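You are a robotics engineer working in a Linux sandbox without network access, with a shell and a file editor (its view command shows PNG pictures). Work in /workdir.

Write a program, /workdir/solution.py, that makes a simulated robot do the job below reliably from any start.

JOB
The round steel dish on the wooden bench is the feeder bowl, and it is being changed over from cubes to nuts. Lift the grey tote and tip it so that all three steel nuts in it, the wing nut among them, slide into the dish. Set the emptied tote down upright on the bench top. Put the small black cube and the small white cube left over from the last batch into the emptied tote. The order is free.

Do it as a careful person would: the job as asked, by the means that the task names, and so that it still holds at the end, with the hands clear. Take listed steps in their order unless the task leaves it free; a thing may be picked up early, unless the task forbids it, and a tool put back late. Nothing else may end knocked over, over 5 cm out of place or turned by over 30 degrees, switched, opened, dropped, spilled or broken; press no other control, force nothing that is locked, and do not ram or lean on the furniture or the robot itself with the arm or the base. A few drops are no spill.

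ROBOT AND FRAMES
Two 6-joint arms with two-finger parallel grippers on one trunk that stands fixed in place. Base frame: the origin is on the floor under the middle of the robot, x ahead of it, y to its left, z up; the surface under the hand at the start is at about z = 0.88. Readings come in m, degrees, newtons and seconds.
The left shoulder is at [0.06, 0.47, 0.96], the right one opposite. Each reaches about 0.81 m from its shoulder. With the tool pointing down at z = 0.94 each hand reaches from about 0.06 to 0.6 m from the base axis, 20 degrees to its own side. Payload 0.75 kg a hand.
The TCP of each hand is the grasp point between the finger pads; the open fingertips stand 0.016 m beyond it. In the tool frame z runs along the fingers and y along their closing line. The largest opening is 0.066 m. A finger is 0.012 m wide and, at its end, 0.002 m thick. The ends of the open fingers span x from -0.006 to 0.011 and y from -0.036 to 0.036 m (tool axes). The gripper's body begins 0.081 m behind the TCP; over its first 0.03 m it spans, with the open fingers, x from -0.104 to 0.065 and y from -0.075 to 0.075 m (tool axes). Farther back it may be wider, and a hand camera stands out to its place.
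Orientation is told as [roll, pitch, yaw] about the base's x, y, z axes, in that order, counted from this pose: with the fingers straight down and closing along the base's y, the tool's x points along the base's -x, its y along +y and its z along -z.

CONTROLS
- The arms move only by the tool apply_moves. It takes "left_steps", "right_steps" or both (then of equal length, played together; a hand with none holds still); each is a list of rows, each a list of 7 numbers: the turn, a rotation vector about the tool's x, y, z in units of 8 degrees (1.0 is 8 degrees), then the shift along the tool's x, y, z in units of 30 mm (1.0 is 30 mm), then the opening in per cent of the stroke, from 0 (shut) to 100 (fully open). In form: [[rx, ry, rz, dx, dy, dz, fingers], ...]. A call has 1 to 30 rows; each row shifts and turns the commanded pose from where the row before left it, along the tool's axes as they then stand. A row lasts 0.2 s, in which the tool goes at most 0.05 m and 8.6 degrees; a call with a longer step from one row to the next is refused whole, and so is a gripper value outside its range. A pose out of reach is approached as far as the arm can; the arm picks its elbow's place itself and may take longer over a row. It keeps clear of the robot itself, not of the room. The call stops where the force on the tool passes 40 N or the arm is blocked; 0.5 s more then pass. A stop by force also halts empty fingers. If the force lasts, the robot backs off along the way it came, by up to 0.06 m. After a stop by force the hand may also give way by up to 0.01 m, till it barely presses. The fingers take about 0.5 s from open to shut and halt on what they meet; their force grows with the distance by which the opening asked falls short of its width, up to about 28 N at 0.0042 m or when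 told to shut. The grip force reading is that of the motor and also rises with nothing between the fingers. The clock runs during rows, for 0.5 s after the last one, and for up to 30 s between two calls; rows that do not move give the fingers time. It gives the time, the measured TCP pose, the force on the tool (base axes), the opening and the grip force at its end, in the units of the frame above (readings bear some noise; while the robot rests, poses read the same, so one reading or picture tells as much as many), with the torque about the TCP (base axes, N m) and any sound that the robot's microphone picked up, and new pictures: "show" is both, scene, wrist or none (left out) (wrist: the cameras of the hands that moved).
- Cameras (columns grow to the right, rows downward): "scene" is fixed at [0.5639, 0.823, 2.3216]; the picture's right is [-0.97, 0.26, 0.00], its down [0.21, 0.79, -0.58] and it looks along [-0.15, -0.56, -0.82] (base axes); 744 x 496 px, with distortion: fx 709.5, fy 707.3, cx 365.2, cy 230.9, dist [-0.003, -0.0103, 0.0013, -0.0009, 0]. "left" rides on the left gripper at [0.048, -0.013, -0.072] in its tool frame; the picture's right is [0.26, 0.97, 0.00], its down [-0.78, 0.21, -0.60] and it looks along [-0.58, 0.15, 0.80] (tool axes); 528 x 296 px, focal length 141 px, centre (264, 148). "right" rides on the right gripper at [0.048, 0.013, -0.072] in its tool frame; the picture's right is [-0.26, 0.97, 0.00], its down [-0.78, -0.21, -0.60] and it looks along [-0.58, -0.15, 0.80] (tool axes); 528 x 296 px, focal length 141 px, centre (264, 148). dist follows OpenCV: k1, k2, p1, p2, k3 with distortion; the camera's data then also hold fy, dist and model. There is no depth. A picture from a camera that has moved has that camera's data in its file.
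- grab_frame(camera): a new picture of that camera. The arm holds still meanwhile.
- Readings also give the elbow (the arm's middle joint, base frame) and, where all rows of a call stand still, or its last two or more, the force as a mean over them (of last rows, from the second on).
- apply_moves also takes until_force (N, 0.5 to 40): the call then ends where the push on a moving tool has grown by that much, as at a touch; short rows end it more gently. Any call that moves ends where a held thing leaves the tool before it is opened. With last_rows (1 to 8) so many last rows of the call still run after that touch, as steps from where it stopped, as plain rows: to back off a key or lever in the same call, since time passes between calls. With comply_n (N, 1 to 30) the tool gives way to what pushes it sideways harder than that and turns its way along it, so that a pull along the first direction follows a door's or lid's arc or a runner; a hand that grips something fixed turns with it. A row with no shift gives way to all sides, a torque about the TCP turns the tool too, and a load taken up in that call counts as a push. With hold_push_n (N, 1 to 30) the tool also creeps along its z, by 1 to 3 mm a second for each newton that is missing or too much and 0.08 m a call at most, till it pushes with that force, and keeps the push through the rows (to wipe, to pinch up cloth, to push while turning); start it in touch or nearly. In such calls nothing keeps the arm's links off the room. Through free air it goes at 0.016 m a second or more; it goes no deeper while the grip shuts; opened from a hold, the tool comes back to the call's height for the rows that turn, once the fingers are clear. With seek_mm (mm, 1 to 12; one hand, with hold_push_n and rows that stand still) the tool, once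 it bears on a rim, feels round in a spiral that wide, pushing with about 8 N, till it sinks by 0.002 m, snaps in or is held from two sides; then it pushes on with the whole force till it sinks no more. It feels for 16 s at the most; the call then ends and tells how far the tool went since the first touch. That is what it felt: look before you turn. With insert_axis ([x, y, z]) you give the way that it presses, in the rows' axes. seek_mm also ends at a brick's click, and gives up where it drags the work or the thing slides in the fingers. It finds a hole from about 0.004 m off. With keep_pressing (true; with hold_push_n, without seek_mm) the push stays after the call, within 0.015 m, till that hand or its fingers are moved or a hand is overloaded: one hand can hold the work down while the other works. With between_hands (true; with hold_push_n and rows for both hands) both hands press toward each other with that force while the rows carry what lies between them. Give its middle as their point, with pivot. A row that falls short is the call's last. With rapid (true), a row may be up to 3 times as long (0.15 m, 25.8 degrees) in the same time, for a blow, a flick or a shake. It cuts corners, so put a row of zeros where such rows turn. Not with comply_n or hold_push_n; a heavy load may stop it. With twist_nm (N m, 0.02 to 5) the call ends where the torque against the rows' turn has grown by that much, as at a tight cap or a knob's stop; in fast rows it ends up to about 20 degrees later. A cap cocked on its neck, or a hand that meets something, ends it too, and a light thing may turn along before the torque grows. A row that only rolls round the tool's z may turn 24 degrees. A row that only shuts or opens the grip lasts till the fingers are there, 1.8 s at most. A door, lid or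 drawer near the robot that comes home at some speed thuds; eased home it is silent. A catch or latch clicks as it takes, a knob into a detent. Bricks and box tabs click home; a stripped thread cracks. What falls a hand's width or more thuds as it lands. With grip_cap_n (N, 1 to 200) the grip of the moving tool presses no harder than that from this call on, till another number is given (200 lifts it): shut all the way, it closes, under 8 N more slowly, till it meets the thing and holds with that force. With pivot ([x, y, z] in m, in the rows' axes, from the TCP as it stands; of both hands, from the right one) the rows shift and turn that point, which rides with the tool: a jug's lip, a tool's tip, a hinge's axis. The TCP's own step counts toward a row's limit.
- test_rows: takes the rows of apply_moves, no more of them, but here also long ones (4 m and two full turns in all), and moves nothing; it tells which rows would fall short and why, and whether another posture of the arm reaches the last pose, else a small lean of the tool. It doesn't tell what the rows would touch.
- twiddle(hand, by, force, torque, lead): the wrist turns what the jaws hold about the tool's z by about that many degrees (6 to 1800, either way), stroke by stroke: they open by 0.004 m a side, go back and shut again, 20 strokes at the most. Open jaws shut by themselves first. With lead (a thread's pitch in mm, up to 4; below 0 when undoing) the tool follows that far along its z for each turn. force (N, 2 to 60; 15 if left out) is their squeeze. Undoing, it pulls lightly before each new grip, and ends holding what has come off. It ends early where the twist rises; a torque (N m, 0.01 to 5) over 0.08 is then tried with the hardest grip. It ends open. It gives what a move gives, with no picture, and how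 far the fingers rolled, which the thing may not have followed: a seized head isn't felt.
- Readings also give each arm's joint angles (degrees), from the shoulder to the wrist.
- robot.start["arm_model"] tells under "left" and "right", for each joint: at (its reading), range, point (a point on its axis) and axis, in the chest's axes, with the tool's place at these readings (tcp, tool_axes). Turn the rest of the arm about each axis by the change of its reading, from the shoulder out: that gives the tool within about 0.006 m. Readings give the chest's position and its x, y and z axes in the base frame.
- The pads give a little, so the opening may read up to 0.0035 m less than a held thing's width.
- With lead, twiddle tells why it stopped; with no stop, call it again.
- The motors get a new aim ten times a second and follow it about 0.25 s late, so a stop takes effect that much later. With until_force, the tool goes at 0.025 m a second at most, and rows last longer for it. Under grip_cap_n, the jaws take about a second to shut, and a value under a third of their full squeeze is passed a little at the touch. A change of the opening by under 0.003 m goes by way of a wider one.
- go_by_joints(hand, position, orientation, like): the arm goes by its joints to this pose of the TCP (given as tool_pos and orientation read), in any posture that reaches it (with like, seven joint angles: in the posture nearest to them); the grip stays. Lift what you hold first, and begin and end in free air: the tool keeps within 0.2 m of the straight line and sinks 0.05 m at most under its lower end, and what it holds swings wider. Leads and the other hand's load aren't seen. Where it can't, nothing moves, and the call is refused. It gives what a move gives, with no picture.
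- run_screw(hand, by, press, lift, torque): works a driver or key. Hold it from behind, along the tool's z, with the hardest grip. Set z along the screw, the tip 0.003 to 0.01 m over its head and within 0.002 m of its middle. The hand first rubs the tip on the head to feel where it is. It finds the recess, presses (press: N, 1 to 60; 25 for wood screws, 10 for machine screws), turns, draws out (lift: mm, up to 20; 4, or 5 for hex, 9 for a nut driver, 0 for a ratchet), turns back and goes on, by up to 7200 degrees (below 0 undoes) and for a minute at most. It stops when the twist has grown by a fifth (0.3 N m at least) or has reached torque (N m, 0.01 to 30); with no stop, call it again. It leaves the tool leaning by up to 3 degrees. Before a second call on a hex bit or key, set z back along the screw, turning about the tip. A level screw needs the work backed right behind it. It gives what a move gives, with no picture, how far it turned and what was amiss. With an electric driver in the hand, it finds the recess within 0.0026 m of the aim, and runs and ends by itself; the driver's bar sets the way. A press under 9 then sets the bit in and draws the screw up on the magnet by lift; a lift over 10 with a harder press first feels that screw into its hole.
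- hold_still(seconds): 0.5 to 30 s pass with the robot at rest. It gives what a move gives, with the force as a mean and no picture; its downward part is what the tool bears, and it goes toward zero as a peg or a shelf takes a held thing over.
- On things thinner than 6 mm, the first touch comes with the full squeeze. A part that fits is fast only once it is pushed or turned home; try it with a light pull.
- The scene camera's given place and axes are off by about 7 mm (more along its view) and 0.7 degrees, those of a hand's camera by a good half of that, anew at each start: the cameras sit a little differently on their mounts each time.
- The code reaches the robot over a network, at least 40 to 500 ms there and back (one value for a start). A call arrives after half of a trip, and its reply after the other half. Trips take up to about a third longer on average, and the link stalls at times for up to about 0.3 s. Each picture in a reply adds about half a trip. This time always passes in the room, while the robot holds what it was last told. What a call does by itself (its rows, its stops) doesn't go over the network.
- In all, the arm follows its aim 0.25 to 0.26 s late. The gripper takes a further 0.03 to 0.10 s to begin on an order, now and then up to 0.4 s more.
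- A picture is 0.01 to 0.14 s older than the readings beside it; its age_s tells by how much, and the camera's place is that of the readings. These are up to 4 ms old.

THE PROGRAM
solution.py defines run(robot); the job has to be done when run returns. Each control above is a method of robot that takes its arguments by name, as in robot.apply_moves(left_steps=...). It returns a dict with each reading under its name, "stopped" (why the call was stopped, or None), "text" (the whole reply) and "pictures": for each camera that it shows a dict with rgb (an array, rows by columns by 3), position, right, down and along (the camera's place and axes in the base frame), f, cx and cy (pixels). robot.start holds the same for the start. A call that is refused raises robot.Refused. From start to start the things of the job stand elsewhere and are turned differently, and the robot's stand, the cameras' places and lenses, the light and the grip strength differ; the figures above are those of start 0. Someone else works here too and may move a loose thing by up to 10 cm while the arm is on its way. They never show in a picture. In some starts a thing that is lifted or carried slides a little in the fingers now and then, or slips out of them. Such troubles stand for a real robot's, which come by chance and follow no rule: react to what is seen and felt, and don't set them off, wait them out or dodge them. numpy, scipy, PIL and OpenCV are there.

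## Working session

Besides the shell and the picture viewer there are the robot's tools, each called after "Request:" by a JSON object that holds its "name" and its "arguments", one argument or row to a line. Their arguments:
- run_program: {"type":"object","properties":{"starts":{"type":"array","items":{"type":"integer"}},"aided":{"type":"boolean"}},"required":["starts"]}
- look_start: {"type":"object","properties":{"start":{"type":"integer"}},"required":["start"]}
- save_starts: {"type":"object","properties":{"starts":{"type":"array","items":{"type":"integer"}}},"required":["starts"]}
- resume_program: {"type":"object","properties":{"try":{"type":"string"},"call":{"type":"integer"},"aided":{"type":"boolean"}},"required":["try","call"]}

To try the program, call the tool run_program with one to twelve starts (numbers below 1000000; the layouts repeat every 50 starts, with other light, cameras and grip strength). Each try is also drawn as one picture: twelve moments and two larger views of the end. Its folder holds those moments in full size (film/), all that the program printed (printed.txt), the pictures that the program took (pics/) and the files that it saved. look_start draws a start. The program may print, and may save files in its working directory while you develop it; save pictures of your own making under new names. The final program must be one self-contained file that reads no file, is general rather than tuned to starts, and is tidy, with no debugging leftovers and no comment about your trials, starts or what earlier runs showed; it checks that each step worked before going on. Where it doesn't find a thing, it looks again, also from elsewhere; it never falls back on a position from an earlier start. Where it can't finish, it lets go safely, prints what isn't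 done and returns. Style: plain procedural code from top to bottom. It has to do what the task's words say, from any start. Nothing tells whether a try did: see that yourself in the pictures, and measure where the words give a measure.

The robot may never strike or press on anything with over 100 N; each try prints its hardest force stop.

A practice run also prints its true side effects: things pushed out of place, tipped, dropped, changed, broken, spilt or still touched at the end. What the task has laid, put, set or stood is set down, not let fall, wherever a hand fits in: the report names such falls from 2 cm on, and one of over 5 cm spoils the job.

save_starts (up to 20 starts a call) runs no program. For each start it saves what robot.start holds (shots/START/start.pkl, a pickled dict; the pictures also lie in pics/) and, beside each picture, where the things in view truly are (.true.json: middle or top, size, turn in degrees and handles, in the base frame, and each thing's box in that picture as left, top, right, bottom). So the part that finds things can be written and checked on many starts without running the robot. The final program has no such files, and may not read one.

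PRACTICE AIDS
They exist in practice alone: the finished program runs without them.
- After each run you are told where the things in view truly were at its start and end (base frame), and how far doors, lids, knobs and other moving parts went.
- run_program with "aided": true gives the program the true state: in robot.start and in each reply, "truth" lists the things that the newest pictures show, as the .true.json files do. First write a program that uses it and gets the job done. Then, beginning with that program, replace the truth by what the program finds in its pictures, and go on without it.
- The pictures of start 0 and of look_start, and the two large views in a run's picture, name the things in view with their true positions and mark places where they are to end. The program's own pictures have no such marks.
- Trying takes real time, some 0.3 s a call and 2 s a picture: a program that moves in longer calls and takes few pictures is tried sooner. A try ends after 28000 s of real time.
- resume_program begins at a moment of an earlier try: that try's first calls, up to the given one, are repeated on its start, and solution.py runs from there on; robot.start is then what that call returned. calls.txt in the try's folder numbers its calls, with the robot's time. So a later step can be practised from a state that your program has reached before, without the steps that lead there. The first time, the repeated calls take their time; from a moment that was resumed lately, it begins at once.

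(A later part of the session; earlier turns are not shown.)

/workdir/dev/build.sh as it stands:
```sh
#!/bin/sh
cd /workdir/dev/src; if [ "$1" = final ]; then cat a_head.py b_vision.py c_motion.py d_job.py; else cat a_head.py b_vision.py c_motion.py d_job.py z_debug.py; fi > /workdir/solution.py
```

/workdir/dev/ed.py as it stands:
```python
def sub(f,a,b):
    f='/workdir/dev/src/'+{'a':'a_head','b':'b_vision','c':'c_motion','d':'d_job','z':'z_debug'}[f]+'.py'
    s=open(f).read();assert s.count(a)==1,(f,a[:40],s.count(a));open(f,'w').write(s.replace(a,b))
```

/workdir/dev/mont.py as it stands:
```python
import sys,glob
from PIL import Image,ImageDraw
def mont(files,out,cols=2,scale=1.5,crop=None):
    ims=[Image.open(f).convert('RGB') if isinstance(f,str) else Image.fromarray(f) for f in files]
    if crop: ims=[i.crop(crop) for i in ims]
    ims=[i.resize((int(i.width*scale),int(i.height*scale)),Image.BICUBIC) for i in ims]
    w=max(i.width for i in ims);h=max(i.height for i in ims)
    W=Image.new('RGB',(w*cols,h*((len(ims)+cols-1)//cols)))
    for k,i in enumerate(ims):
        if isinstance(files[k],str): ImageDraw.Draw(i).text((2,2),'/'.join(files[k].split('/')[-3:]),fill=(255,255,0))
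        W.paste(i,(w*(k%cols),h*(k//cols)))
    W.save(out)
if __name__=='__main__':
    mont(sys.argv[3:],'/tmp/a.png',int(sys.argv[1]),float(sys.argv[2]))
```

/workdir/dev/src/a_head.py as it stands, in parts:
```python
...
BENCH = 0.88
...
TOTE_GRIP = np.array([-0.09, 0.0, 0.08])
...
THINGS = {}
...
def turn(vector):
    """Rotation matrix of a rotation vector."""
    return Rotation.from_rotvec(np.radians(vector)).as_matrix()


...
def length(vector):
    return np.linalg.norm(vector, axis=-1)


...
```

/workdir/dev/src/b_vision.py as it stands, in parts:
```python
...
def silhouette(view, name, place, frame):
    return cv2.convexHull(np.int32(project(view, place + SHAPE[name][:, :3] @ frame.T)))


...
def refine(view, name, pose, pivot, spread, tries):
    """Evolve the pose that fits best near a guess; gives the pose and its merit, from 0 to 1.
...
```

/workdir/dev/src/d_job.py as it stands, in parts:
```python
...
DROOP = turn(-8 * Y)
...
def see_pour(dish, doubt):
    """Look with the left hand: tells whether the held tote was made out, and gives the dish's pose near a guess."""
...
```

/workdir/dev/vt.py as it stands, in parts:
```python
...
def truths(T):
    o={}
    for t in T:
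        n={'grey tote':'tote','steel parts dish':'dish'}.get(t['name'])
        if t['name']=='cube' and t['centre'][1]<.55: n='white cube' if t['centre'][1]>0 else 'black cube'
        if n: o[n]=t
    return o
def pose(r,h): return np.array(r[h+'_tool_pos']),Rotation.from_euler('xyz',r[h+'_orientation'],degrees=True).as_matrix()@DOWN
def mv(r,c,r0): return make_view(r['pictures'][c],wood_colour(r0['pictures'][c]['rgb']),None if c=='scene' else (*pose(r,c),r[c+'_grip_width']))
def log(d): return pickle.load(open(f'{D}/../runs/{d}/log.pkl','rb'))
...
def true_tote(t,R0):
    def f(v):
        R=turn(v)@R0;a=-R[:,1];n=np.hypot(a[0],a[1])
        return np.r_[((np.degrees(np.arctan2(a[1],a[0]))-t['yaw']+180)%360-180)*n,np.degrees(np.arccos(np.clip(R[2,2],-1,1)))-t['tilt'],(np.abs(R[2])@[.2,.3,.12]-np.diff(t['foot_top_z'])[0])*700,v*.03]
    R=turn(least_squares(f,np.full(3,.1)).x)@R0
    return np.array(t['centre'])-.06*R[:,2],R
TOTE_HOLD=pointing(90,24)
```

```bash
cd /workdir/dev; cat > /tmp/e.py <<'E'
import sys;sys.path.insert(0,'.')
from ed import sub
sub('d','return 0.0185 * Z - frame','return 0.0195 * Z - frame')
E
python3 /tmp/e.py; ./build.sh
cat > u3.py <<'E'
from vt import *
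rng=np.random.default_rng(1);res=[]
for p in sorted(glob.glob('../runs/01[58]*'))[::2]:
    d=p.split('/')[-1];L=log(d);r0=L[0][1];T=truths(r0['truth']);c=np.array([*T['dish']['centre'][:2],BENCH])
    P=[r for w,r in L if 'see_pour' in w]
    if len(P)<6: continue
    seen=None
    for r in (P[0],P[2],P[5]):
        v=mv(r,'left',r0);T=truths(r['truth'])
        if 'tote' not in T: continue
        g=true_tote(T['tote'],pose(r,'right')[1]@(DROOP@TOTE_HOLD).T)
        t,m=refine(v,'tote',g,g[0]+g[1]@TOTE_GRIP,np.array([.02,.02,.02,0,7,7,7]),6000)
        cv2.fillConvexPoly(v['open'],silhouette(v,'tote',*t),0)
        sp=np.array([0.025,0.025,0.004,0,3.5,3.5,3.5])
        if seen is None: seen,m=refine(v,'dish',(c,np.eye(3)),v['position'],sp,6000);continue
        o=[refine(v,'dish',seen,v['position'],sp/4,6000)[1]]
        for s in (.03,.03,.05,.05,.075,.075,.1):
            a=rng.uniform(0,360);g=seen[0]+s*turn(a*Z)@X
            q,m=refine(v,'dish',(g,seen[1]),v['position'],sp/4,6000)
            o.append(m*(length(q[0]-g)<.0325))
        print(d,np.array(o))
E
time python3 u3.py
```

```text
015_start144 [0.667 0.662 0.661 0.    0.    0.    0.    0.448]
015_start144 [0.642 0.624 0.615 0.25  0.    0.201 0.307 0.336]
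015_start146 [0.604 0.589 0.595 0.    0.    0.    0.31  0.389]
015_start146 [0.663 0.634 0.656 0.    0.    0.    0.176 0.319]
015_start149 [0.73  0.732 0.744 0.    0.    0.    0.506 0.217]
015_start149 [0.685 0.678 0.673 0.201 0.    0.286 0.    0.   ]
018_start304 [0.731 0.707 0.725 0.    0.    0.233 0.423 0.   ]
018_start304 [0.755 0.719 0.724 0.    0.    0.489 0.124 0.275]
018_start308 [0.568 0.566 0.565 0.    0.219 0.359 0.3   0.201]
018_start308 [0.693 0.687 0.675 0.    0.    0.    0.565 0.297]
018_start344 [0.689 0.676 0.662 0.    0.    0.271 0.276 0.   ]
018_start344 [0.649 0.647 0.637 0.573 0.    0.    0.541 0.287]
real	0m12.658s
user	0m18.335s
sys	0m0.713s
```

```bash
cd /workdir/dev; cat t37.py; python3 t37.py 2>&1 | tail -30 | cut -c1-220; grep -h '^    dish' ../runs/01[89]*/out.txt | awk '{print}' | tr -d '[]' | python3 -c "
import sys,numpy as np
A=np.array([[float(x) for x in l.split()[1:]] for l in sys.stdin if 'None' not in l]);print(len(A));n=np.linalg.norm(A[:,1:],axis=1);print(np.sort(n).astype(int));print(np.sort(A[:,0]))"
```

```text
from vt import *
for p in sorted(glob.glob('../runs/00[89]*')+glob.glob('../runs/0[1-9]*')):
    d=p.split('/')[-1];L=log(d);last={}
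    if 'truth' not in L[0][1]: continue
    for i,(w,r) in enumerate(L):
        for n,t in truths(r['truth']).items():
            c=np.array(t['centre'])
            if n in last:
                c0,j,y0=last[n];free=all(min(q['left_grip_width'],q['right_grip_width'])>.035 for _,q in L[j:i+1]) if n!='dish' else True
                if n=='tote': free=all(q['right_grip_width']>.02 for _,q in L[j:i+1])
                if n in CUBES: free=all(not .015<q[h+'_grip_width']<.04 for h in SIDE for _,q in L[j:i+1])
                if free and length(c-c0)>.02 and c[2]>.8 and length(c-c0)<.12 and (n not in CUBES or c[2]<.894): print(d,n,round(L[j][1]['t']),round(r['t']),w[-26:],(c-c0)[:2],t['yaw']-y0,np.round(r['right_tool_pos'],2))
            last[n]=c,i,t['yaw']
009_start7 tote 133 134 look_into_tote [0.031 0.001] 0.0 [ 0.38 -0.04  1.06]
009_start7 tote 134 136 let_go/park [0.033 0.   ] 0.0 [ 0.11 -0.2   1.1 ]
010_start22 tote 211 213 let_go [-0.024  0.021] 5.0 [ 0.11 -0.21  1.1 ]
010_start7 tote 115 117 let_go/park [0.063 0.026] 0.0 [ 0.11 -0.2   1.1 ]
013_start27 tote 149 152 nuts_in_dish [0.002 0.072] 0.0 [ 0.47 -0.25  1.06]
013_start32 tote 282 284 stow_cube [-0.006  0.035] 0.0 [ 0.11 -0.21  1.1 ]
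014_start136 tote 156 160 let_go/park [ 0.045 -0.061] 0.0 [ 0.11 -0.21  1.1 ]
014_start139 tote 148 150 look_into_tote [-0.017  0.017] 0.0 [ 0.39 -0.11  1.06]
014_start139 tote 150 150 look_into_tote [-0.026  0.027] -1.0 [ 0.39 -0.11  1.06]
015_start7 tote 136 139 look_into_tote [-0.013 -0.027] 0.0 [ 0.38 -0.06  1.06]
015_start7 tote 139 139 look_into_tote [-0.009 -0.02 ] 0.0 [ 0.38 -0.06  1.06]
015_start7 tote 139 142 let_go/park [-0.019 -0.042] 0.0 [ 0.11 -0.21  1.1 ]
016_start185 tote 163 166 locate/park [-0.032 -0.052] 0.0 [ 0.11 -0.21  1.1 ]
018_start304 tote 17 19 take_tote [0.076 0.015] -1.0 [ 0.11 -0.21  1.1 ]
018_start336 tote 170 173 look_into_tote [ 0.076 -0.019] 0.0 [ 0.41 -0.05  1.04]
018_start336 tote 212 214 stow_cube [ 0.03  -0.032] 0.0 [ 0.11 -0.21  1.1 ]
018_start336 tote 322 324 stow_cube/stow_cube [-0.022  0.015] -2.0 [ 0.11 -0.21  1.1 ]
018_start344 tote 142 144 look_into_tote [0.054 0.033] 0.0 [ 0.4  -0.05  1.07]
018_start344 tote 144 144 look_into_tote [0.018 0.01 ] 0.0 [ 0.4  -0.05  1.07]
018_start344 tote 179 181 stow_cube/stow_cube [-0.071 -0.048] -2.0 [ 0.11 -0.21  1.1 ]
138
[ 0  0  0  0  0  0  0  0  0  0  0  0  0  0  0  0  0  0  0  0  0  0  0  0
  0  1  1  1  1  1  1  1  1  1  1  1  1  1  1  1  1  1  1  1  1  1  1  1
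  1  1  1  1  1  1  1  1  1  1  1  1  1  1  1  1  1  2  2  2  2  2  2  2
  2  2  2  2  2  2  2  2  2  2  2  2  2  2  3  3  3  3  3  3  3  3  3  3
  4  4  4  4  4  4  4  4  4  4  4  5  5  5  5  5  5  5  5  6  7  7  8  8
  8  8 10 14 14 16 16 19 21 22 23 23 25 28 36 37 43 51]
[0.44 0.46 0.5  0.53 0.55 0.55 0.57 0.57 0.57 0.57 0.57 0.57 0.57 0.58
 0.58 0.58 0.59 0.6  0.61 0.62 0.62 0.63 0.63 0.63 0.63 0.63 0.63 0.63
 0.64 0.64 0.64 0.64 0.64 0.64 0.64 0.65 0.65 0.65 0.65 0.65 0.65 0.65
 0.65 0.65 0.65 0.66 0.66 0.66 0.66 0.66 0.67 0.67 0.67 0.67 0.67 0.67
 0.67 0.67 0.67 0.68 0.68 0.68 0.68 0.68 0.68 0.68 0.68 0.68 0.68 0.69
 0.69 0.69 0.69 0.69 0.69 0.69 0.69 0.69 0.69 0.69 0.69 0.69 0.7  0.7
 0.7  0.7  0.7  0.71 0.71 0.71 0.71 0.71 0.71 0.71 0.71 0.71 0.71 0.72
 0.72 0.72 0.72 0.72 0.72 0.72 0.72 0.72 0.72 0.73 0.73 0.73 0.74 0.74
 0.74 0.74 0.74 0.74 0.74 0.74 0.74 0.75 0.75 0.75 0.76 0.76 0.76 0.76
 0.76 0.76 0.76 0.77 0.77 0.77 0.78 0.78 0.79 0.79 0.8  0.81]
```

```bash
cd /workdir/dev; cat > u3.py <<'E'
from vt import *
rng=np.random.default_rng(1);res=[];neg=[]
k=float(sys.argv[1])
for p in sorted(glob.glob('../runs/01[5678]*')):
    d=p.split('/')[-1];L=log(d);r0=L[0][1];T=truths(r0['truth']);c=np.array([*T['dish']['centre'][:2],BENCH])
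    P=[r for w,r in L if 'see_pour' in w][:9]
    if len(P)<9: continue
    seen=None
    for r in P[::2]:
        v=mv(r,'left',r0);T=truths(r['truth'])
        if 'tote' not in T: continue
        g=true_tote(T['tote'],pose(r,'right')[1]@(DROOP@TOTE_HOLD).T)
        t,m=refine(v,'tote',g,g[0]+g[1]@TOTE_GRIP,np.array([.02,.02,.02,0,7,7,7]),6000)
        cv2.fillConvexPoly(v['open'],silhouette(v,'tote',*t),0)
        sp=np.array([0.025,0.025,0.004,0,3.5,3.5,3.5])
        if seen is None: seen,m=refine(v,'dish',(c,np.eye(3)),v['position'],sp,6000);continue
        q,m=refine(v,'dish',seen,v['position'],sp*k,6000);res.append((m,length(q[0]-seen[0])))
        if res[-1][1]>.01 or m<.5: print(d,r['t'],res[-1])
        for s in (.04,.05,.075,.1):
            a=rng.uniform(0,360);g=seen[0]+s*turn(a*Z)@X
            q,m=refine(v,'dish',(g,seen[1]),v['position'],sp*k,6000)
            neg.append((m,length(q[0]-g)))
A=np.array(res);N=np.array(neg);print(np.percentile(A,[0,5,50,95,100],axis=0))
for lim in (.016,.02,.0325):
    for t in (.33,.4): print(lim,t,((N[:,0]>t)&(N[:,1]<lim)).mean(),((A[:,0]>t)&(A[:,1]<lim)).mean())
E
python3 u3.py .25 > /tmp/o1 & python3 u3.py .15 > /tmp/o2; wait; cat /tmp/o1 /tmp/o2
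```

```text
016_start1 69.4 (np.float32(0.6593975), np.float64(0.012272978763823642))
016_start1 86.0 (np.float32(0.7179143), np.float64(0.01090691931920646))
016_start146 88.5 (np.float32(0.66821426), np.float64(0.011306134582927896))
017_start136 92.9 (np.float32(0.66356456), np.float64(0.01185902402359859))
018_start305 71.4 (np.float32(0.43493903), np.float64(0.010097877345964202))
[[0.435 0.   ]
 [0.547 0.001]
 [0.667 0.002]
 [0.754 0.01 ]
 [0.789 0.012]]
0.016 0.33 0.0125 1.0
0.016 0.4 0.009375 1.0
0.02 0.33 0.0375 1.0
0.02 0.4 0.03125 1.0
0.0325 0.33 0.2125 1.0
0.0325 0.4 0.16875 1.0
018_start305 71.4 (np.float32(0.4094527), np.float64(0.006762632229010942))
[[0.409 0.   ]
 [0.54  0.001]
 [0.658 0.002]
 [0.753 0.006]
 [0.787 0.007]]
0.016 0.33 0.05 1.0
0.016 0.4 0.03125 1.0
0.02 0.33 0.121875 1.0
0.02 0.4 0.090625 1.0
0.0325 0.33 0.334375 1.0
0.0325 0.4 0.278125 1.0
```

```bash
cd /workdir/dev; cat > /tmp/e.py <<'E'
import sys;sys.path.insert(0,'.')
from ed import sub
sub('d','def see_pour(dish, doubt):','def see_pour(dish, measured):')
sub('d','''    spread = doubt * np.array([0.025, 0.025, 0.004, 0, 3.5, 3.5, 3.5])
''','''    doubt, least, farthest = (0.25, 0.33, 0.02) if measured else (1, 0.4, 0.13)
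    spread = doubt * np.array([0.025, 0.025, 0.004, 0, 3.5, 3.5, 3.5])
''')
sub('d','merit > 0.31 + 0.1 * doubt and length(seen[0] - dish[0]) < 0.13 * doubt','merit > least and length(seen[0] - dish[0]) < farthest')
sub('d','see_pour(THINGS["dish"], 1)','see_pour(THINGS["dish"], measured=False)')
sub('d','see_pour(seen, 0.25)','see_pour(seen, measured=True)')
E
python3 /tmp/e.py; ./build.sh; ls ../runs/019_start401; cat ../runs/019_start401/printed.txt; ls ../runs/019_start401/film | head -20
```

```text
calls.txt
film
film.png
log.pkl
out.txt
pics
printed.txt
solution.py
Done: tote emptied and set down
Done: nuts seen in the dish and none beside it
Done: black cube put into the tote
Done: white cube put into the tote
Done: hands clear
00_0s.png
01_12s.png
02_35s.png
03_52s.png
04_68s.png
05_86s.png
06_105s.png
07_118s.png
08_134s.png
09_152s.png
10_184s.png
11_209s.png
```

Request:
{"name": "run_program", "arguments": {
  "starts": [1002,1003,1005,1006,1008,1009,1010,1011,1013,1014,1015,1017]
}}

```text
start 1002: the program crashed; ended at 51 s after 30 calls; force stops 0; side effects: box tipped; box is still touched; picture: runs/020_start1002/film.png
truly, at the start (base frame, m): grey tote middle [0.42, 0.0, 0.94], turned -90.0 degrees; steel parts dish middle [0.521, -0.295, 0.902], turned 135.0 degrees; nut middle [0.42, 0.0, 0.888], turned -90.0 degrees; wing nut middle [0.45, -0.025, 0.894], turned -90.0 degrees; nut middle [0.42, -0.05, 0.888], turned -90.0 degrees; side bench top top [0.538, -0.12, 0.88], turned -90.0 degrees; cube middle [0.246, -0.187, 0.892], turned -174.0 degrees; cube middle [0.429, 0.191, 0.892], turned 105.0 degrees; pen middle [0.318, 0.744, 0.961], turned -93.0 degrees; pen middle [0.318, 0.786, 0.961], turned -88.0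 degrees; cube middle [0.226, 0.746, 0.897], turned -89.0 degrees; spray bottle trigger middle [0.682, 0.352, 1.105], turned to -0.0 degrees (shut 0.0, open 20.0); worn pen middle [0.318, 0.828, 0.961], turned -96.0 degrees; cube middle [0.226, 0.788, 0.897], turned -91.0 degrees; cube pallet middle [0.205, 0.788, 0.886], turned -90.0 degrees; pen rack middle [0.318, 0.828, 0.914], turned -90.0 degrees
truly, at the end (base frame, m): grey tote middle [0.434, -0.136, 1.134], turned 150.0 degrees; steel parts dish middle [0.521, -0.295, 0.902], turned 135.0 degrees; side bench top top [0.538, -0.12, 0.88], turned -90.0 degrees; cube middle [0.246, -0.187, 0.892], turned -174.0 degrees; cube middle [0.429, 0.191, 0.892], turned 105.0 degrees; exercise card middle [0.6, 0.03, 0.88], turned -96.0 degrees; sponge middle [0.7, 0.17, 0.896]; lid middle [0.7, -0.32, 1.09], turned -90.0 degrees; rubber stamp middle [0.76, 0.05, 0.919], turned -80.0 degrees; ink pad middle [0.73, -0.07, 0.888], turned -90.0 degrees; safety goggles middle [0.72, -0.06, 1.467], turned -80.0 degrees; spray bottle middle [0.7, 0.32, 1.015], turned -60.0 degrees; spray bottle trigger middle [0.682, 0.352, 1.105], turned to -0.0 degrees (shut 0.0, open 20.0); second socket switch middle [0.834, 0.085, 1.097], turned to 7.0 degrees (shut -7.0, open 7.0); socket switch middle [0.834, 0.115, 1.097], turned to -7.0 degrees (shut -7.0, open 7.0); water bottle middle [0.7, -0.32, 0.986], turned -90.0 degrees
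truly, parts that move: spray bottle trigger turns from 0 (shut) to 20 (open) degrees: -0 at the start, -0 to -0 on the way, -0 at the end; second socket switch turns from -7 (shut) to 7 (open) degrees: 7 at the start, 7 to 7 on the way, 7 at the end; socket switch turns from -7 (shut) to 7 (open) degrees: -7 at the start, -7 to -7 on the way, -7 at the end
Traceback (most recent call last):
  File "solution.py", line 1128, in run
    try: _run(_Proxy(robot))
         ~~~~^^^^^^^^^^^^^^^
  File "solution.py", line 1046, in run
    emptied = persist(empty_tote)
  File "solution.py", line 1026, in persist
    step(attempt, *names)
    ~~~~^^^^^^^^^^^^^^^^^
  File "solution.py", line 906, in empty_tote
    tip_tote(138 if STATE["pours"] else 133)
    ~~~~~~~~^^^^^^^^^^^^^^^^^^^^^^^^^^^^^^^^
  File "solution.py", line 804, in tip_tote
    seen = watch_dish()
  File "solution.py", line 789, in watch_dish
    made_out, seen = see_pour(THINGS["dish"], measured=False)
                     ~~~~~~~~^^^^^^^^^^^^^^^^^^^^^^^^^^^^^^^^
  File "solution.py", line 1068, in g
    after(r,*a,**k);return r
    ~~~~~^^^^^^^^^^
TypeError: <lambda>() got an unexpected keyword argument 'measured'

start 1003: the program crashed; ended at 57 s after 31 calls; force stops 0; side effects: box tipped; box is still touched; picture: runs/020_start1003/film.png
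truly, at the start (base frame, m): grey tote middle [0.47, 0.05, 0.94], turned -90.0 degrees; steel parts dish middle [0.602, -0.246, 0.903], turned -80.0 degrees; nut middle [0.47, 0.05, 0.888], turned -90.0 degrees; wing nut middle [0.5, 0.025, 0.894], turned -90.0 degrees; nut middle [0.47, 0.0, 0.888], turned -90.0 degrees; cube middle [0.334, -0.146, 0.892], turned 156.0 degrees; cube middle [0.511, 0.256, 0.892], turned -134.0 degrees; microfibre cloth middle [0.483, -0.413, 0.883], its own corners [[0.336, -0.28, 0.883], [0.347, -0.54, 0.883], [0.613, -0.536, 0.883], [0.602, -0.277, 0.881]], 100% lying open
truly, at the end (base frame, m): grey tote middle [0.523, -0.089, 1.144], turned 149.0 degrees; steel parts dish middle [0.602, -0.246, 0.903], turned -80.0 degrees; side bench top top [0.588, -0.07, 0.88], turned -90.0 degrees; cube middle [0.334, -0.146, 0.892], turned 156.0 degrees; cube middle [0.511, 0.256, 0.892], turned -134.0 degrees; exercise card middle [0.65, 0.08, 0.88], turned -96.0 degrees; sponge middle [0.75, 0.22, 0.896]; ink pad middle [0.78, -0.02, 0.888], turned -90.0 degrees; rubber stamp middle [0.81, 0.1, 0.919], turned -80.0 degrees; lid middle [0.75, -0.27, 1.09], turned -90.0 degrees; safety goggles middle [0.77, -0.01, 1.467], turned -80.0 degrees; spray bottle middle [0.75, 0.37, 1.015], turned -60.0 degrees; second socket switch middle [0.884, 0.135, 1.097], turned to 7.0 degrees (shut -7.0, open 7.0); socket switch middle [0.884, 0.165, 1.097], turned to -7.0 degrees (shut -7.0, open 7.0); spray bottle trigger middle [0.732, 0.402, 1.105], turned to -0.0 degrees (shut 0.0, open 20.0); kitchen scale middle [0.78, -0.3, 1.439], turned 0.0 degrees
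truly, parts that move: second socket switch turns from -7 (shut) to 7 (open) degrees: 7 at the start, 7 to 7 on the way, 7 at the end; socket switch turns from -7 (shut) to 7 (open) degrees: -7 at the start, -7 to -7 on the way, -7 at the end; spray bottle trigger turns from 0 (shut) to 20 (open) degrees: -0 at the start, -0 to -0 on the way, -0 at the end
Traceback (most recent call last):
  File "solution.py", line 1128, in run
    try: _run(_Proxy(robot))
         ~~~~^^^^^^^^^^^^^^^
  File "solution.py", line 1046, in run
    emptied = persist(empty_tote)
  File "solution.py", line 1026, in persist
    step(attempt, *names)
    ~~~~^^^^^^^^^^^^^^^^^
  File "solution.py", line 906, in empty_tote
    tip_tote(138 if STATE["pours"] else 133)
    ~~~~~~~~^^^^^^^^^^^^^^^^^^^^^^^^^^^^^^^^
  File "solution.py", line 804, in tip_tote
    seen = watch_dish()
  File "solution.py", line 789, in watch_dish
    made_out, seen = see_pour(THINGS["dish"], measured=False)
                     ~~~~~~~~^^^^^^^^^^^^^^^^^^^^^^^^^^^^^^^^
  File "solution.py", line 1068, in g
    after(r,*a,**k);return r
    ~~~~~^^^^^^^^^^
TypeError: <lambda>() got an unexpected keyword argument 'measured'

start 1005: the program crashed; ended at 50 s after 30 calls; force stops 0; side effects: box tipped; box is still touched; picture: runs/020_start1005/film.png
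truly, at the start (base frame, m): grey tote middle [0.42, 0.0, 0.94], turned -90.0 degrees; steel parts dish middle [0.557, -0.284, 0.901], turned 78.0 degrees; nut middle [0.42, 0.0, 0.888], turned -90.0 degrees; wing nut middle [0.45, -0.025, 0.894], turned -90.0 degrees; nut middle [0.42, -0.05, 0.888], turned -90.0 degrees; side bench top top [0.538, -0.12, 0.88], turned -90.0 degrees; cube middle [0.342, -0.282, 0.892], turned 20.0 degrees; cube middle [0.382, 0.274, 0.892], turned -96.0 degrees; pen middle [0.318, 0.744, 0.961], turned -93.0 degrees; pen middle [0.318, 0.786, 0.961], turned -88.0 degrees; cube middle [0.226, 0.746, 0.897], turned -89.0 degrees; spray bottle trigger middle [0.682, 0.352, 1.105], turned to -0.0 degrees (shut 0.0, open 20.0); worn pen middle [0.318, 0.828, 0.961], turned -96.0 degrees; cube middle [0.226, 0.788, 0.897], turned -91.0 degrees; cube pallet middle [0.205, 0.788, 0.886], turned -90.0 degrees
truly, at the end (base frame, m): grey tote middle [0.483, -0.121, 1.146], turned 145.0 degrees; steel parts dish middle [0.557, -0.284, 0.901], turned 78.0 degrees; side bench top top [0.538, -0.12, 0.88], turned -90.0 degrees; cube middle [0.382, 0.274, 0.892], turned -96.0 degrees; exercise card middle [0.6, 0.03, 0.88], turned -96.0 degrees; sponge middle [0.7, 0.17, 0.896]; rubber stamp middle [0.76, 0.05, 0.919], turned -80.0 degrees; safety goggles middle [0.72, -0.06, 1.467], turned -80.0 degrees; lid middle [0.7, -0.32, 1.09], turned -90.0 degrees; ink pad middle [0.73, -0.07, 0.888], turned -90.0 degrees; spray bottle middle [0.7, 0.32, 1.015], turned -60.0 degrees; spray bottle trigger middle [0.682, 0.352, 1.105], turned to -0.0 degrees (shut 0.0, open 20.0); second socket switch middle [0.834, 0.085, 1.097], turned to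 7.0 degrees (shut -7.0, open 7.0); socket switch middle [0.834, 0.115, 1.097], turned to -7.0 degrees (shut -7.0, open 7.0); kitchen scale middle [0.73, -0.35, 1.439], turned 0.0 degrees; water bottle middle [0.7, -0.32, 0.986], turned -90.0 degrees
truly, parts that move: spray bottle trigger turns from 0 (shut) to 20 (open) degrees: -0 at the start, -0 to -0 on the way, -0 at the end; second socket switch turns from -7 (shut) to 7 (open) degrees: 7 at the start, 7 to 7 on the way, 7 at the end; socket switch turns from -7 (shut) to 7 (open) degrees: -7 at the start, -7 to -7 on the way, -7 at the end
Traceback (most recent call last):
  File "solution.py", line 1128, in run
    try: _run(_Proxy(robot))
         ~~~~^^^^^^^^^^^^^^^
  File "solution.py", line 1046, in run
    emptied = persist(empty_tote)
  File "solution.py", line 1026, in persist
    step(attempt, *names)
    ~~~~^^^^^^^^^^^^^^^^^
  File "solution.py", line 906, in empty_tote
    tip_tote(138 if STATE["pours"] else 133)
    ~~~~~~~~^^^^^^^^^^^^^^^^^^^^^^^^^^^^^^^^
  File "solution.py", line 804, in tip_tote
    seen = watch_dish()
  File "solution.py", line 789, in watch_dish
    made_out, seen = see_pour(THINGS["dish"], measured=False)
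                     ~~~~~~~~^^^^^^^^^^^^^^^^^^^^^^^^^^^^^^^^
  File "solution.py", line 1068, in g
    after(r,*a,**k);return r
    ~~~~~^^^^^^^^^^
TypeError: <lambda>() got an unexpected keyword argument 'measured'

start 1006: the program crashed; ended at 55 s after 31 calls; force stops 0; side effects: box tipped; box is still touched; picture: runs/020_start1006/film.png
truly, at the start (base frame, m): grey tote middle [0.42, 0.0, 0.94], turned -90.0 degrees; steel parts dish middle [0.549, -0.3, 0.903], turned -148.0 degrees; nut middle [0.42, 0.0, 0.888], turned -90.0 degrees; wing nut middle [0.45, -0.025, 0.894], turned -90.0 degrees; nut middle [0.42, -0.05, 0.888], turned -90.0 degrees; side bench top top [0.538, -0.12, 0.88], turned -90.0 degrees; cube middle [0.262, -0.243, 0.892], turned 148.0 degrees; cube middle [0.505, 0.198, 0.892], turned 43.0 degrees; pen middle [0.318, 0.744, 0.961], turned -93.0 degrees; pen middle [0.318, 0.786, 0.961], turned -88.0 degrees; cube middle [0.226, 0.746, 0.897], turned -89.0 degrees; spray bottle trigger middle [0.682, 0.352, 1.105], turned to -0.0 degrees (shut 0.0, open 20.0); worn pen middle [0.318, 0.828, 0.961], turned -96.0 degrees; cube middle [0.226, 0.788, 0.897], turned -91.0 degrees; cube pallet middle [0.205, 0.788, 0.886], turned -90.0 degrees; pen rack middle [0.318, 0.828, 0.914], turned -90.0 degrees
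truly, at the end (base frame, m): grey tote middle [0.479, -0.152, 1.15], turned 149.0 degrees; steel parts dish middle [0.549, -0.3, 0.903], turned -148.0 degrees; side bench top top [0.538, -0.12, 0.88], turned -90.0 degrees; cube middle [0.262, -0.243, 0.892], turned 148.0 degrees; exercise card middle [0.6, 0.03, 0.88], turned -96.0 degrees; sponge middle [0.7, 0.17, 0.896]; lid middle [0.7, -0.32, 1.09], turned -90.0 degrees; ink pad middle [0.73, -0.07, 0.888], turned -90.0 degrees; rubber stamp middle [0.76, 0.05, 0.919], turned -80.0 degrees; safety goggles middle [0.72, -0.06, 1.467], turned -80.0 degrees; second socket switch middle [0.834, 0.085, 1.097], turned to 7.0 degrees (shut -7.0, open 7.0); socket switch middle [0.834, 0.115, 1.097], turned to -7.0 degrees (shut -7.0, open 7.0); spray bottle middle [0.7, 0.32, 1.015], turned -60.0 degrees; spray bottle trigger middle [0.682, 0.352, 1.105], turned to -0.0 degrees (shut 0.0, open 20.0); water bottle middle [0.7, -0.32, 0.986], turned -90.0 degrees; lab beaker middle [0.76, -0.22, 0.927], turned -90.0 degrees
truly, parts that move: spray bottle trigger turns from 0 (shut) to 20 (open) degrees: -0 at the start, -0 to -0 on the way, -0 at the end; second socket switch turns from -7 (shut) to 7 (open) degrees: 7 at the start, 7 to 7 on the way, 7 at the end; socket switch turns from -7 (shut) to 7 (open) degrees: -7 at the start, -7 to -7 on the way, -7 at the end
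Traceback (most recent call last):
  File "solution.py", line 1128, in run
    try: _run(_Proxy(robot))
         ~~~~^^^^^^^^^^^^^^^
  File "solution.py", line 1046, in run
    emptied = persist(empty_tote)
  File "solution.py", line 1026, in persist
    step(attempt, *names)
    ~~~~^^^^^^^^^^^^^^^^^
  File "solution.py", line 906, in empty_tote
    tip_tote(138 if STATE["pours"] else 133)
    ~~~~~~~~^^^^^^^^^^^^^^^^^^^^^^^^^^^^^^^^
  File "solution.py", line 804, in tip_tote
    seen = watch_dish()
  File "solution.py", line 789, in watch_dish
    made_out, seen = see_pour(THINGS["dish"], measured=False)
                     ~~~~~~~~^^^^^^^^^^^^^^^^^^^^^^^^^^^^^^^^
  File "solution.py", line 1068, in g
    after(r,*a,**k);return r
    ~~~~~^^^^^^^^^^
TypeError: <lambda>() got an unexpected keyword argument 'measured'

start 1008: the program crashed; ended at 54 s after 30 calls; force stops 0; side effects: box tipped; box is still touched; picture: runs/020_start1008/film.png
truly, at the start (base frame, m): grey tote middle [0.42, 0.0, 0.94], turned -90.0 degrees; steel parts dish middle [0.548, -0.297, 0.903], turned 117.0 degrees; nut middle [0.42, 0.0, 0.888], turned -90.0 degrees; wing nut middle [0.45, -0.025, 0.894], turned -90.0 degrees; nut middle [0.42, -0.05, 0.888], turned -90.0 degrees; side bench top top [0.538, -0.12, 0.88], turned -90.0 degrees; cube middle [0.258, -0.203, 0.892], turned -74.0 degrees; cube middle [0.454, 0.18, 0.892], turned -23.0 degrees; pen middle [0.318, 0.744, 0.961], turned -93.0 degrees; pen middle [0.318, 0.786, 0.961], turned -88.0 degrees; cube middle [0.226, 0.746, 0.897], turned -89.0 degrees; spray bottle trigger middle [0.682, 0.352, 1.105], turned to -0.0 degrees (shut 0.0, open 20.0); worn pen middle [0.318, 0.828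, 0.961], turned -96.0 degrees; microfibre cloth middle [0.433, -0.463, 0.883], its own corners [[0.286, -0.33, 0.883], [0.297, -0.59, 0.883], [0.563, -0.586, 0.883], [0.552, -0.327, 0.881]], 100% lying open; lid middle [0.7, -0.32, 1.09], turned -90.0 degrees; cube middle [0.226, 0.788, 0.897], turned -91.0 degrees
truly, at the end (base frame, m): grey tote middle [0.48, -0.151, 1.135], turned 153.0 degrees; steel parts dish middle [0.548, -0.297, 0.903], turned 117.0 degrees; side bench top top [0.538, -0.12, 0.88], turned -90.0 degrees; cube middle [0.258, -0.203, 0.892], turned -74.0 degrees; cube middle [0.454, 0.18, 0.892], turned -23.0 degrees; exercise card middle [0.6, 0.03, 0.88], turned -96.0 degrees; sponge middle [0.7, 0.17, 0.896]; lid middle [0.7, -0.32, 1.09], turned -90.0 degrees; rubber stamp middle [0.76, 0.05, 0.919], turned -80.0 degrees; ink pad middle [0.73, -0.07, 0.888], turned -90.0 degrees; safety goggles middle [0.72, -0.06, 1.467], turned -80.0 degrees; spray bottle middle [0.7, 0.32, 1.015], turned -60.0 degrees; second socket switch middle [0.834, 0.085, 1.097], turned to 7.0 degrees (shut -7.0, open 7.0); socket switch middle [0.834, 0.115, 1.097], turned to -7.0 degrees (shut -7.0, open 7.0); spray bottle trigger middle [0.682, 0.352, 1.105], turned to -0.0 degrees (shut 0.0, open 20.0); water bottle middle [0.7, -0.32, 0.986], turned -90.0 degrees
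truly, parts that move: spray bottle trigger turns from 0 (shut) to 20 (open) degrees: -0 at the start, -0 to -0 on the way, -0 at the end; second socket switch turns from -7 (shut) to 7 (open) degrees: 7 at the start, 7 to 7 on the way, 7 at the end; socket switch turns from -7 (shut) to 7 (open) degrees: -7 at the start, -7 to -7 on the way, -7 at the end
Traceback (most recent call last):
  File "solution.py", line 1128, in run
    try: _run(_Proxy(robot))
         ~~~~^^^^^^^^^^^^^^^
  File "solution.py", line 1046, in run
    emptied = persist(empty_tote)
  File "solution.py", line 1026, in persist
    step(attempt, *names)
    ~~~~^^^^^^^^^^^^^^^^^
  File "solution.py", line 906, in empty_tote
    tip_tote(138 if STATE["pours"] else 133)
    ~~~~~~~~^^^^^^^^^^^^^^^^^^^^^^^^^^^^^^^^
  File "solution.py", line 804, in tip_tote
    seen = watch_dish()
  File "solution.py", line 789, in watch_dish
    made_out, seen = see_pour(THINGS["dish"], measured=False)
                     ~~~~~~~~^^^^^^^^^^^^^^^^^^^^^^^^^^^^^^^^
  File "solution.py", line 1068, in g
    after(r,*a,**k);return r
    ~~~~~^^^^^^^^^^
TypeError: <lambda>() got an unexpected keyword argument 'measured'

start 1009: the program crashed; ended at 68 s after 37 calls; force stops 0; side effects: box tipped; box is still touched; picture: runs/020_start1009/film.png
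truly, at the start (base frame, m): grey tote middle [0.47, -0.05, 0.94], turned -90.0 degrees; steel parts dish middle [0.519, -0.308, 0.901], turned -86.0 degrees; nut middle [0.47, -0.05, 0.888], turned -90.0 degrees; wing nut middle [0.5, -0.075, 0.894], turned -90.0 degrees; nut middle [0.47, -0.1, 0.888], turned -90.0 degrees; side bench top top [0.588, -0.17, 0.88], turned -90.0 degrees; cube middle [0.368, -0.321, 0.892], turned 52.0 degrees; cube middle [0.444, 0.164, 0.892], turned -6.0 degrees; pen middle [0.368, 0.694, 0.961], turned -93.0 degrees; pen middle [0.368, 0.736, 0.961], turned -88.0 degrees; cube middle [0.276, 0.696, 0.897], turned -89.0 degrees; worn pen middle [0.368, 0.778, 0.961], turned -96.0 degrees; cube middle [0.276, 0.738, 0.897], turned -91.0 degrees; cube pallet middle [0.255, 0.738, 0.886], turned -90.0 degrees; loop wand middle [0.168, 0.757, 0.89], turned 90.0 degrees; pen rack middle [0.368, 0.778, 0.914], turned -90.0 degrees
truly, at the end (base frame, m): grey tote middle [0.448, -0.161, 1.143], turned 142.0 degrees; steel parts dish middle [0.519, -0.308, 0.901], turned -86.0 degrees; wing nut middle [0.523, -0.194, 1.027], turned 137.0 degrees; nut middle [0.516, -0.176, 1.033], turned 142.0 degrees; side bench top top [0.588, -0.17, 0.88], turned -90.0 degrees; cube middle [0.368, -0.321, 0.892], turned 52.0 degrees; cube middle [0.444, 0.164, 0.892], turned -6.0 degrees; exercise card middle [0.65, -0.02, 0.88], turned -96.0 degrees; sponge middle [0.75, 0.12, 0.896]; safety goggles middle [0.77, -0.11, 1.467], turned -80.0 degrees; ink pad middle [0.78, -0.12, 0.888], turned -90.0 degrees; rubber stamp middle [0.81, 0.0, 0.919], turned -80.0 degrees; spray bottle middle [0.75, 0.27, 1.015], turned -60.0 degrees; spray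 bottle trigger middle [0.732, 0.302, 1.105], turned to -0.0 degrees (shut 0.0, open 20.0); second socket switch middle [0.884, 0.035, 1.097], turned to 7.0 degrees (shut -7.0, open 7.0); water bottle middle [0.75, -0.37, 0.986], turned -90.0 degrees
truly, parts that move: left side bench drawer slides from 0 (shut) to 385 (open) mm: 0 at the start, 0 to 0 on the way, 0 at the end; right side bench drawer slides from 0 (shut) to 385 (open) mm: 0 at the start, 0 to 0 on the way, 0 at the end; spray bottle trigger turns from 0 (shut) to 20 (open) degrees: -0 at the start, -0 to -0 on the way, -0 at the end; second socket switch turns from -7 (shut) to 7 (open) degrees: 7 at the start, 7 to 7 on the way, 7 at the end; socket switch turns from -7 (shut) to 7 (open) degrees: -7 at the start, -7 to -7 on the way, -7 at the end
Traceback (most recent call last):
  File "solution.py", line 1128, in run
    try: _run(_Proxy(robot))
         ~~~~^^^^^^^^^^^^^^^
  File "solution.py", line 1046, in run
    emptied = persist(empty_tote)
  File "solution.py", line 1026, in persist
    step(attempt, *names)
    ~~~~^^^^^^^^^^^^^^^^^
  File "solution.py", line 906, in empty_tote
    tip_tote(138 if STATE["pours"] else 133)
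    ~~~~~~~~^^^^^^^^^^^^^^^^^^^^^^^^^^^^^^^^
  File "solution.py", line 804, in tip_tote
    seen = watch_dish()
  File "solution.py", line 789, in watch_dish
    made_out, seen = see_pour(THINGS["dish"], measured=False)
                     ~~~~~~~~^^^^^^^^^^^^^^^^^^^^^^^^^^^^^^^^
  File "solution.py", line 1068, in g
    after(r,*a,**k);return r
    ~~~~~^^^^^^^^^^
TypeError: <lambda>() got an unexpected keyword argument 'measured'

start 1010: the program crashed; ended at 48 s after 31 calls; force stops 0; side effects: box tipped; box is still touched; picture: runs/020_start1010/film.png
truly, at the start (base frame, m): grey tote middle [0.42, -0.05, 0.94], turned -90.0 degrees; steel parts dish middle [0.537, -0.341, 0.902], turned -63.0 degrees; nut middle [0.42, -0.05, 0.888], turned -90.0 degrees; wing nut middle [0.45, -0.075, 0.894], turned -90.0 degrees; nut middle [0.42, -0.1, 0.888], turned -90.0 degrees; cube middle [0.349, -0.343, 0.892], turned -60.0 degrees; cube middle [0.412, 0.216, 0.892], turned 54.0 degrees; pen middle [0.318, 0.694, 0.961], turned -93.0 degrees; pen middle [0.318, 0.736, 0.961], turned -88.0 degrees; cube middle [0.226, 0.696, 0.897], turned -89.0 degrees; worn pen middle [0.318, 0.778, 0.961], turned -96.0 degrees; cube middle [0.226, 0.738, 0.897], turned -91.0 degrees; microfibre cloth middle [0.433, -0.513, 0.883], its own corners [[0.287, -0.38, 0.883], [0.297, -0.64, 0.883], [0.563, -0.635, 0.883], [0.552, -0.378, 0.881]], 100% lying open; pen rack middle [0.318, 0.778, 0.914], turned -90.0 degrees; pen middle [0.318, 0.82, 0.961], turned -86.0 degrees; cube pallet middle [0.205, 0.738, 0.886], turned -90.0 degrees
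truly, at the end (base frame, m): grey tote middle [0.466, -0.164, 1.146], turned 149.0 degrees; steel parts dish middle [0.537, -0.341, 0.902], turned -63.0 degrees; side bench top top [0.538, -0.17, 0.88], turned -90.0 degrees; cube middle [0.349, -0.343, 0.892], turned -60.0 degrees; cube middle [0.412, 0.216, 0.892], turned 54.0 degrees; sponge middle [0.7, 0.12, 0.896]; left side bench drawer middle [0.418, 0.059, 0.759], slid to 0.0 (shut 0.0, open 0.385); rubber stamp middle [0.76, 0.0, 0.919], turned -80.0 degrees; safety goggles middle [0.72, -0.11, 1.467], turned -80.0 degrees; lid middle [0.7, -0.37, 1.09], turned -90.0 degrees; spray bottle middle [0.7, 0.27, 1.015], turned -60.0 degrees; ink pad middle [0.73, -0.12, 0.888], turned -90.0 degrees; spray bottle trigger middle [0.682, 0.302, 1.105], turned to -0.0 degrees (shut 0.0, open 20.0); second socket switch middle [0.834, 0.035, 1.097], turned to 7.0 degrees (shut -7.0, open 7.0); socket switch middle [0.834, 0.065, 1.097], turned to -7.0 degrees (shut -7.0, open 7.0); water bottle middle [0.7, -0.37, 0.986], turned -90.0 degrees
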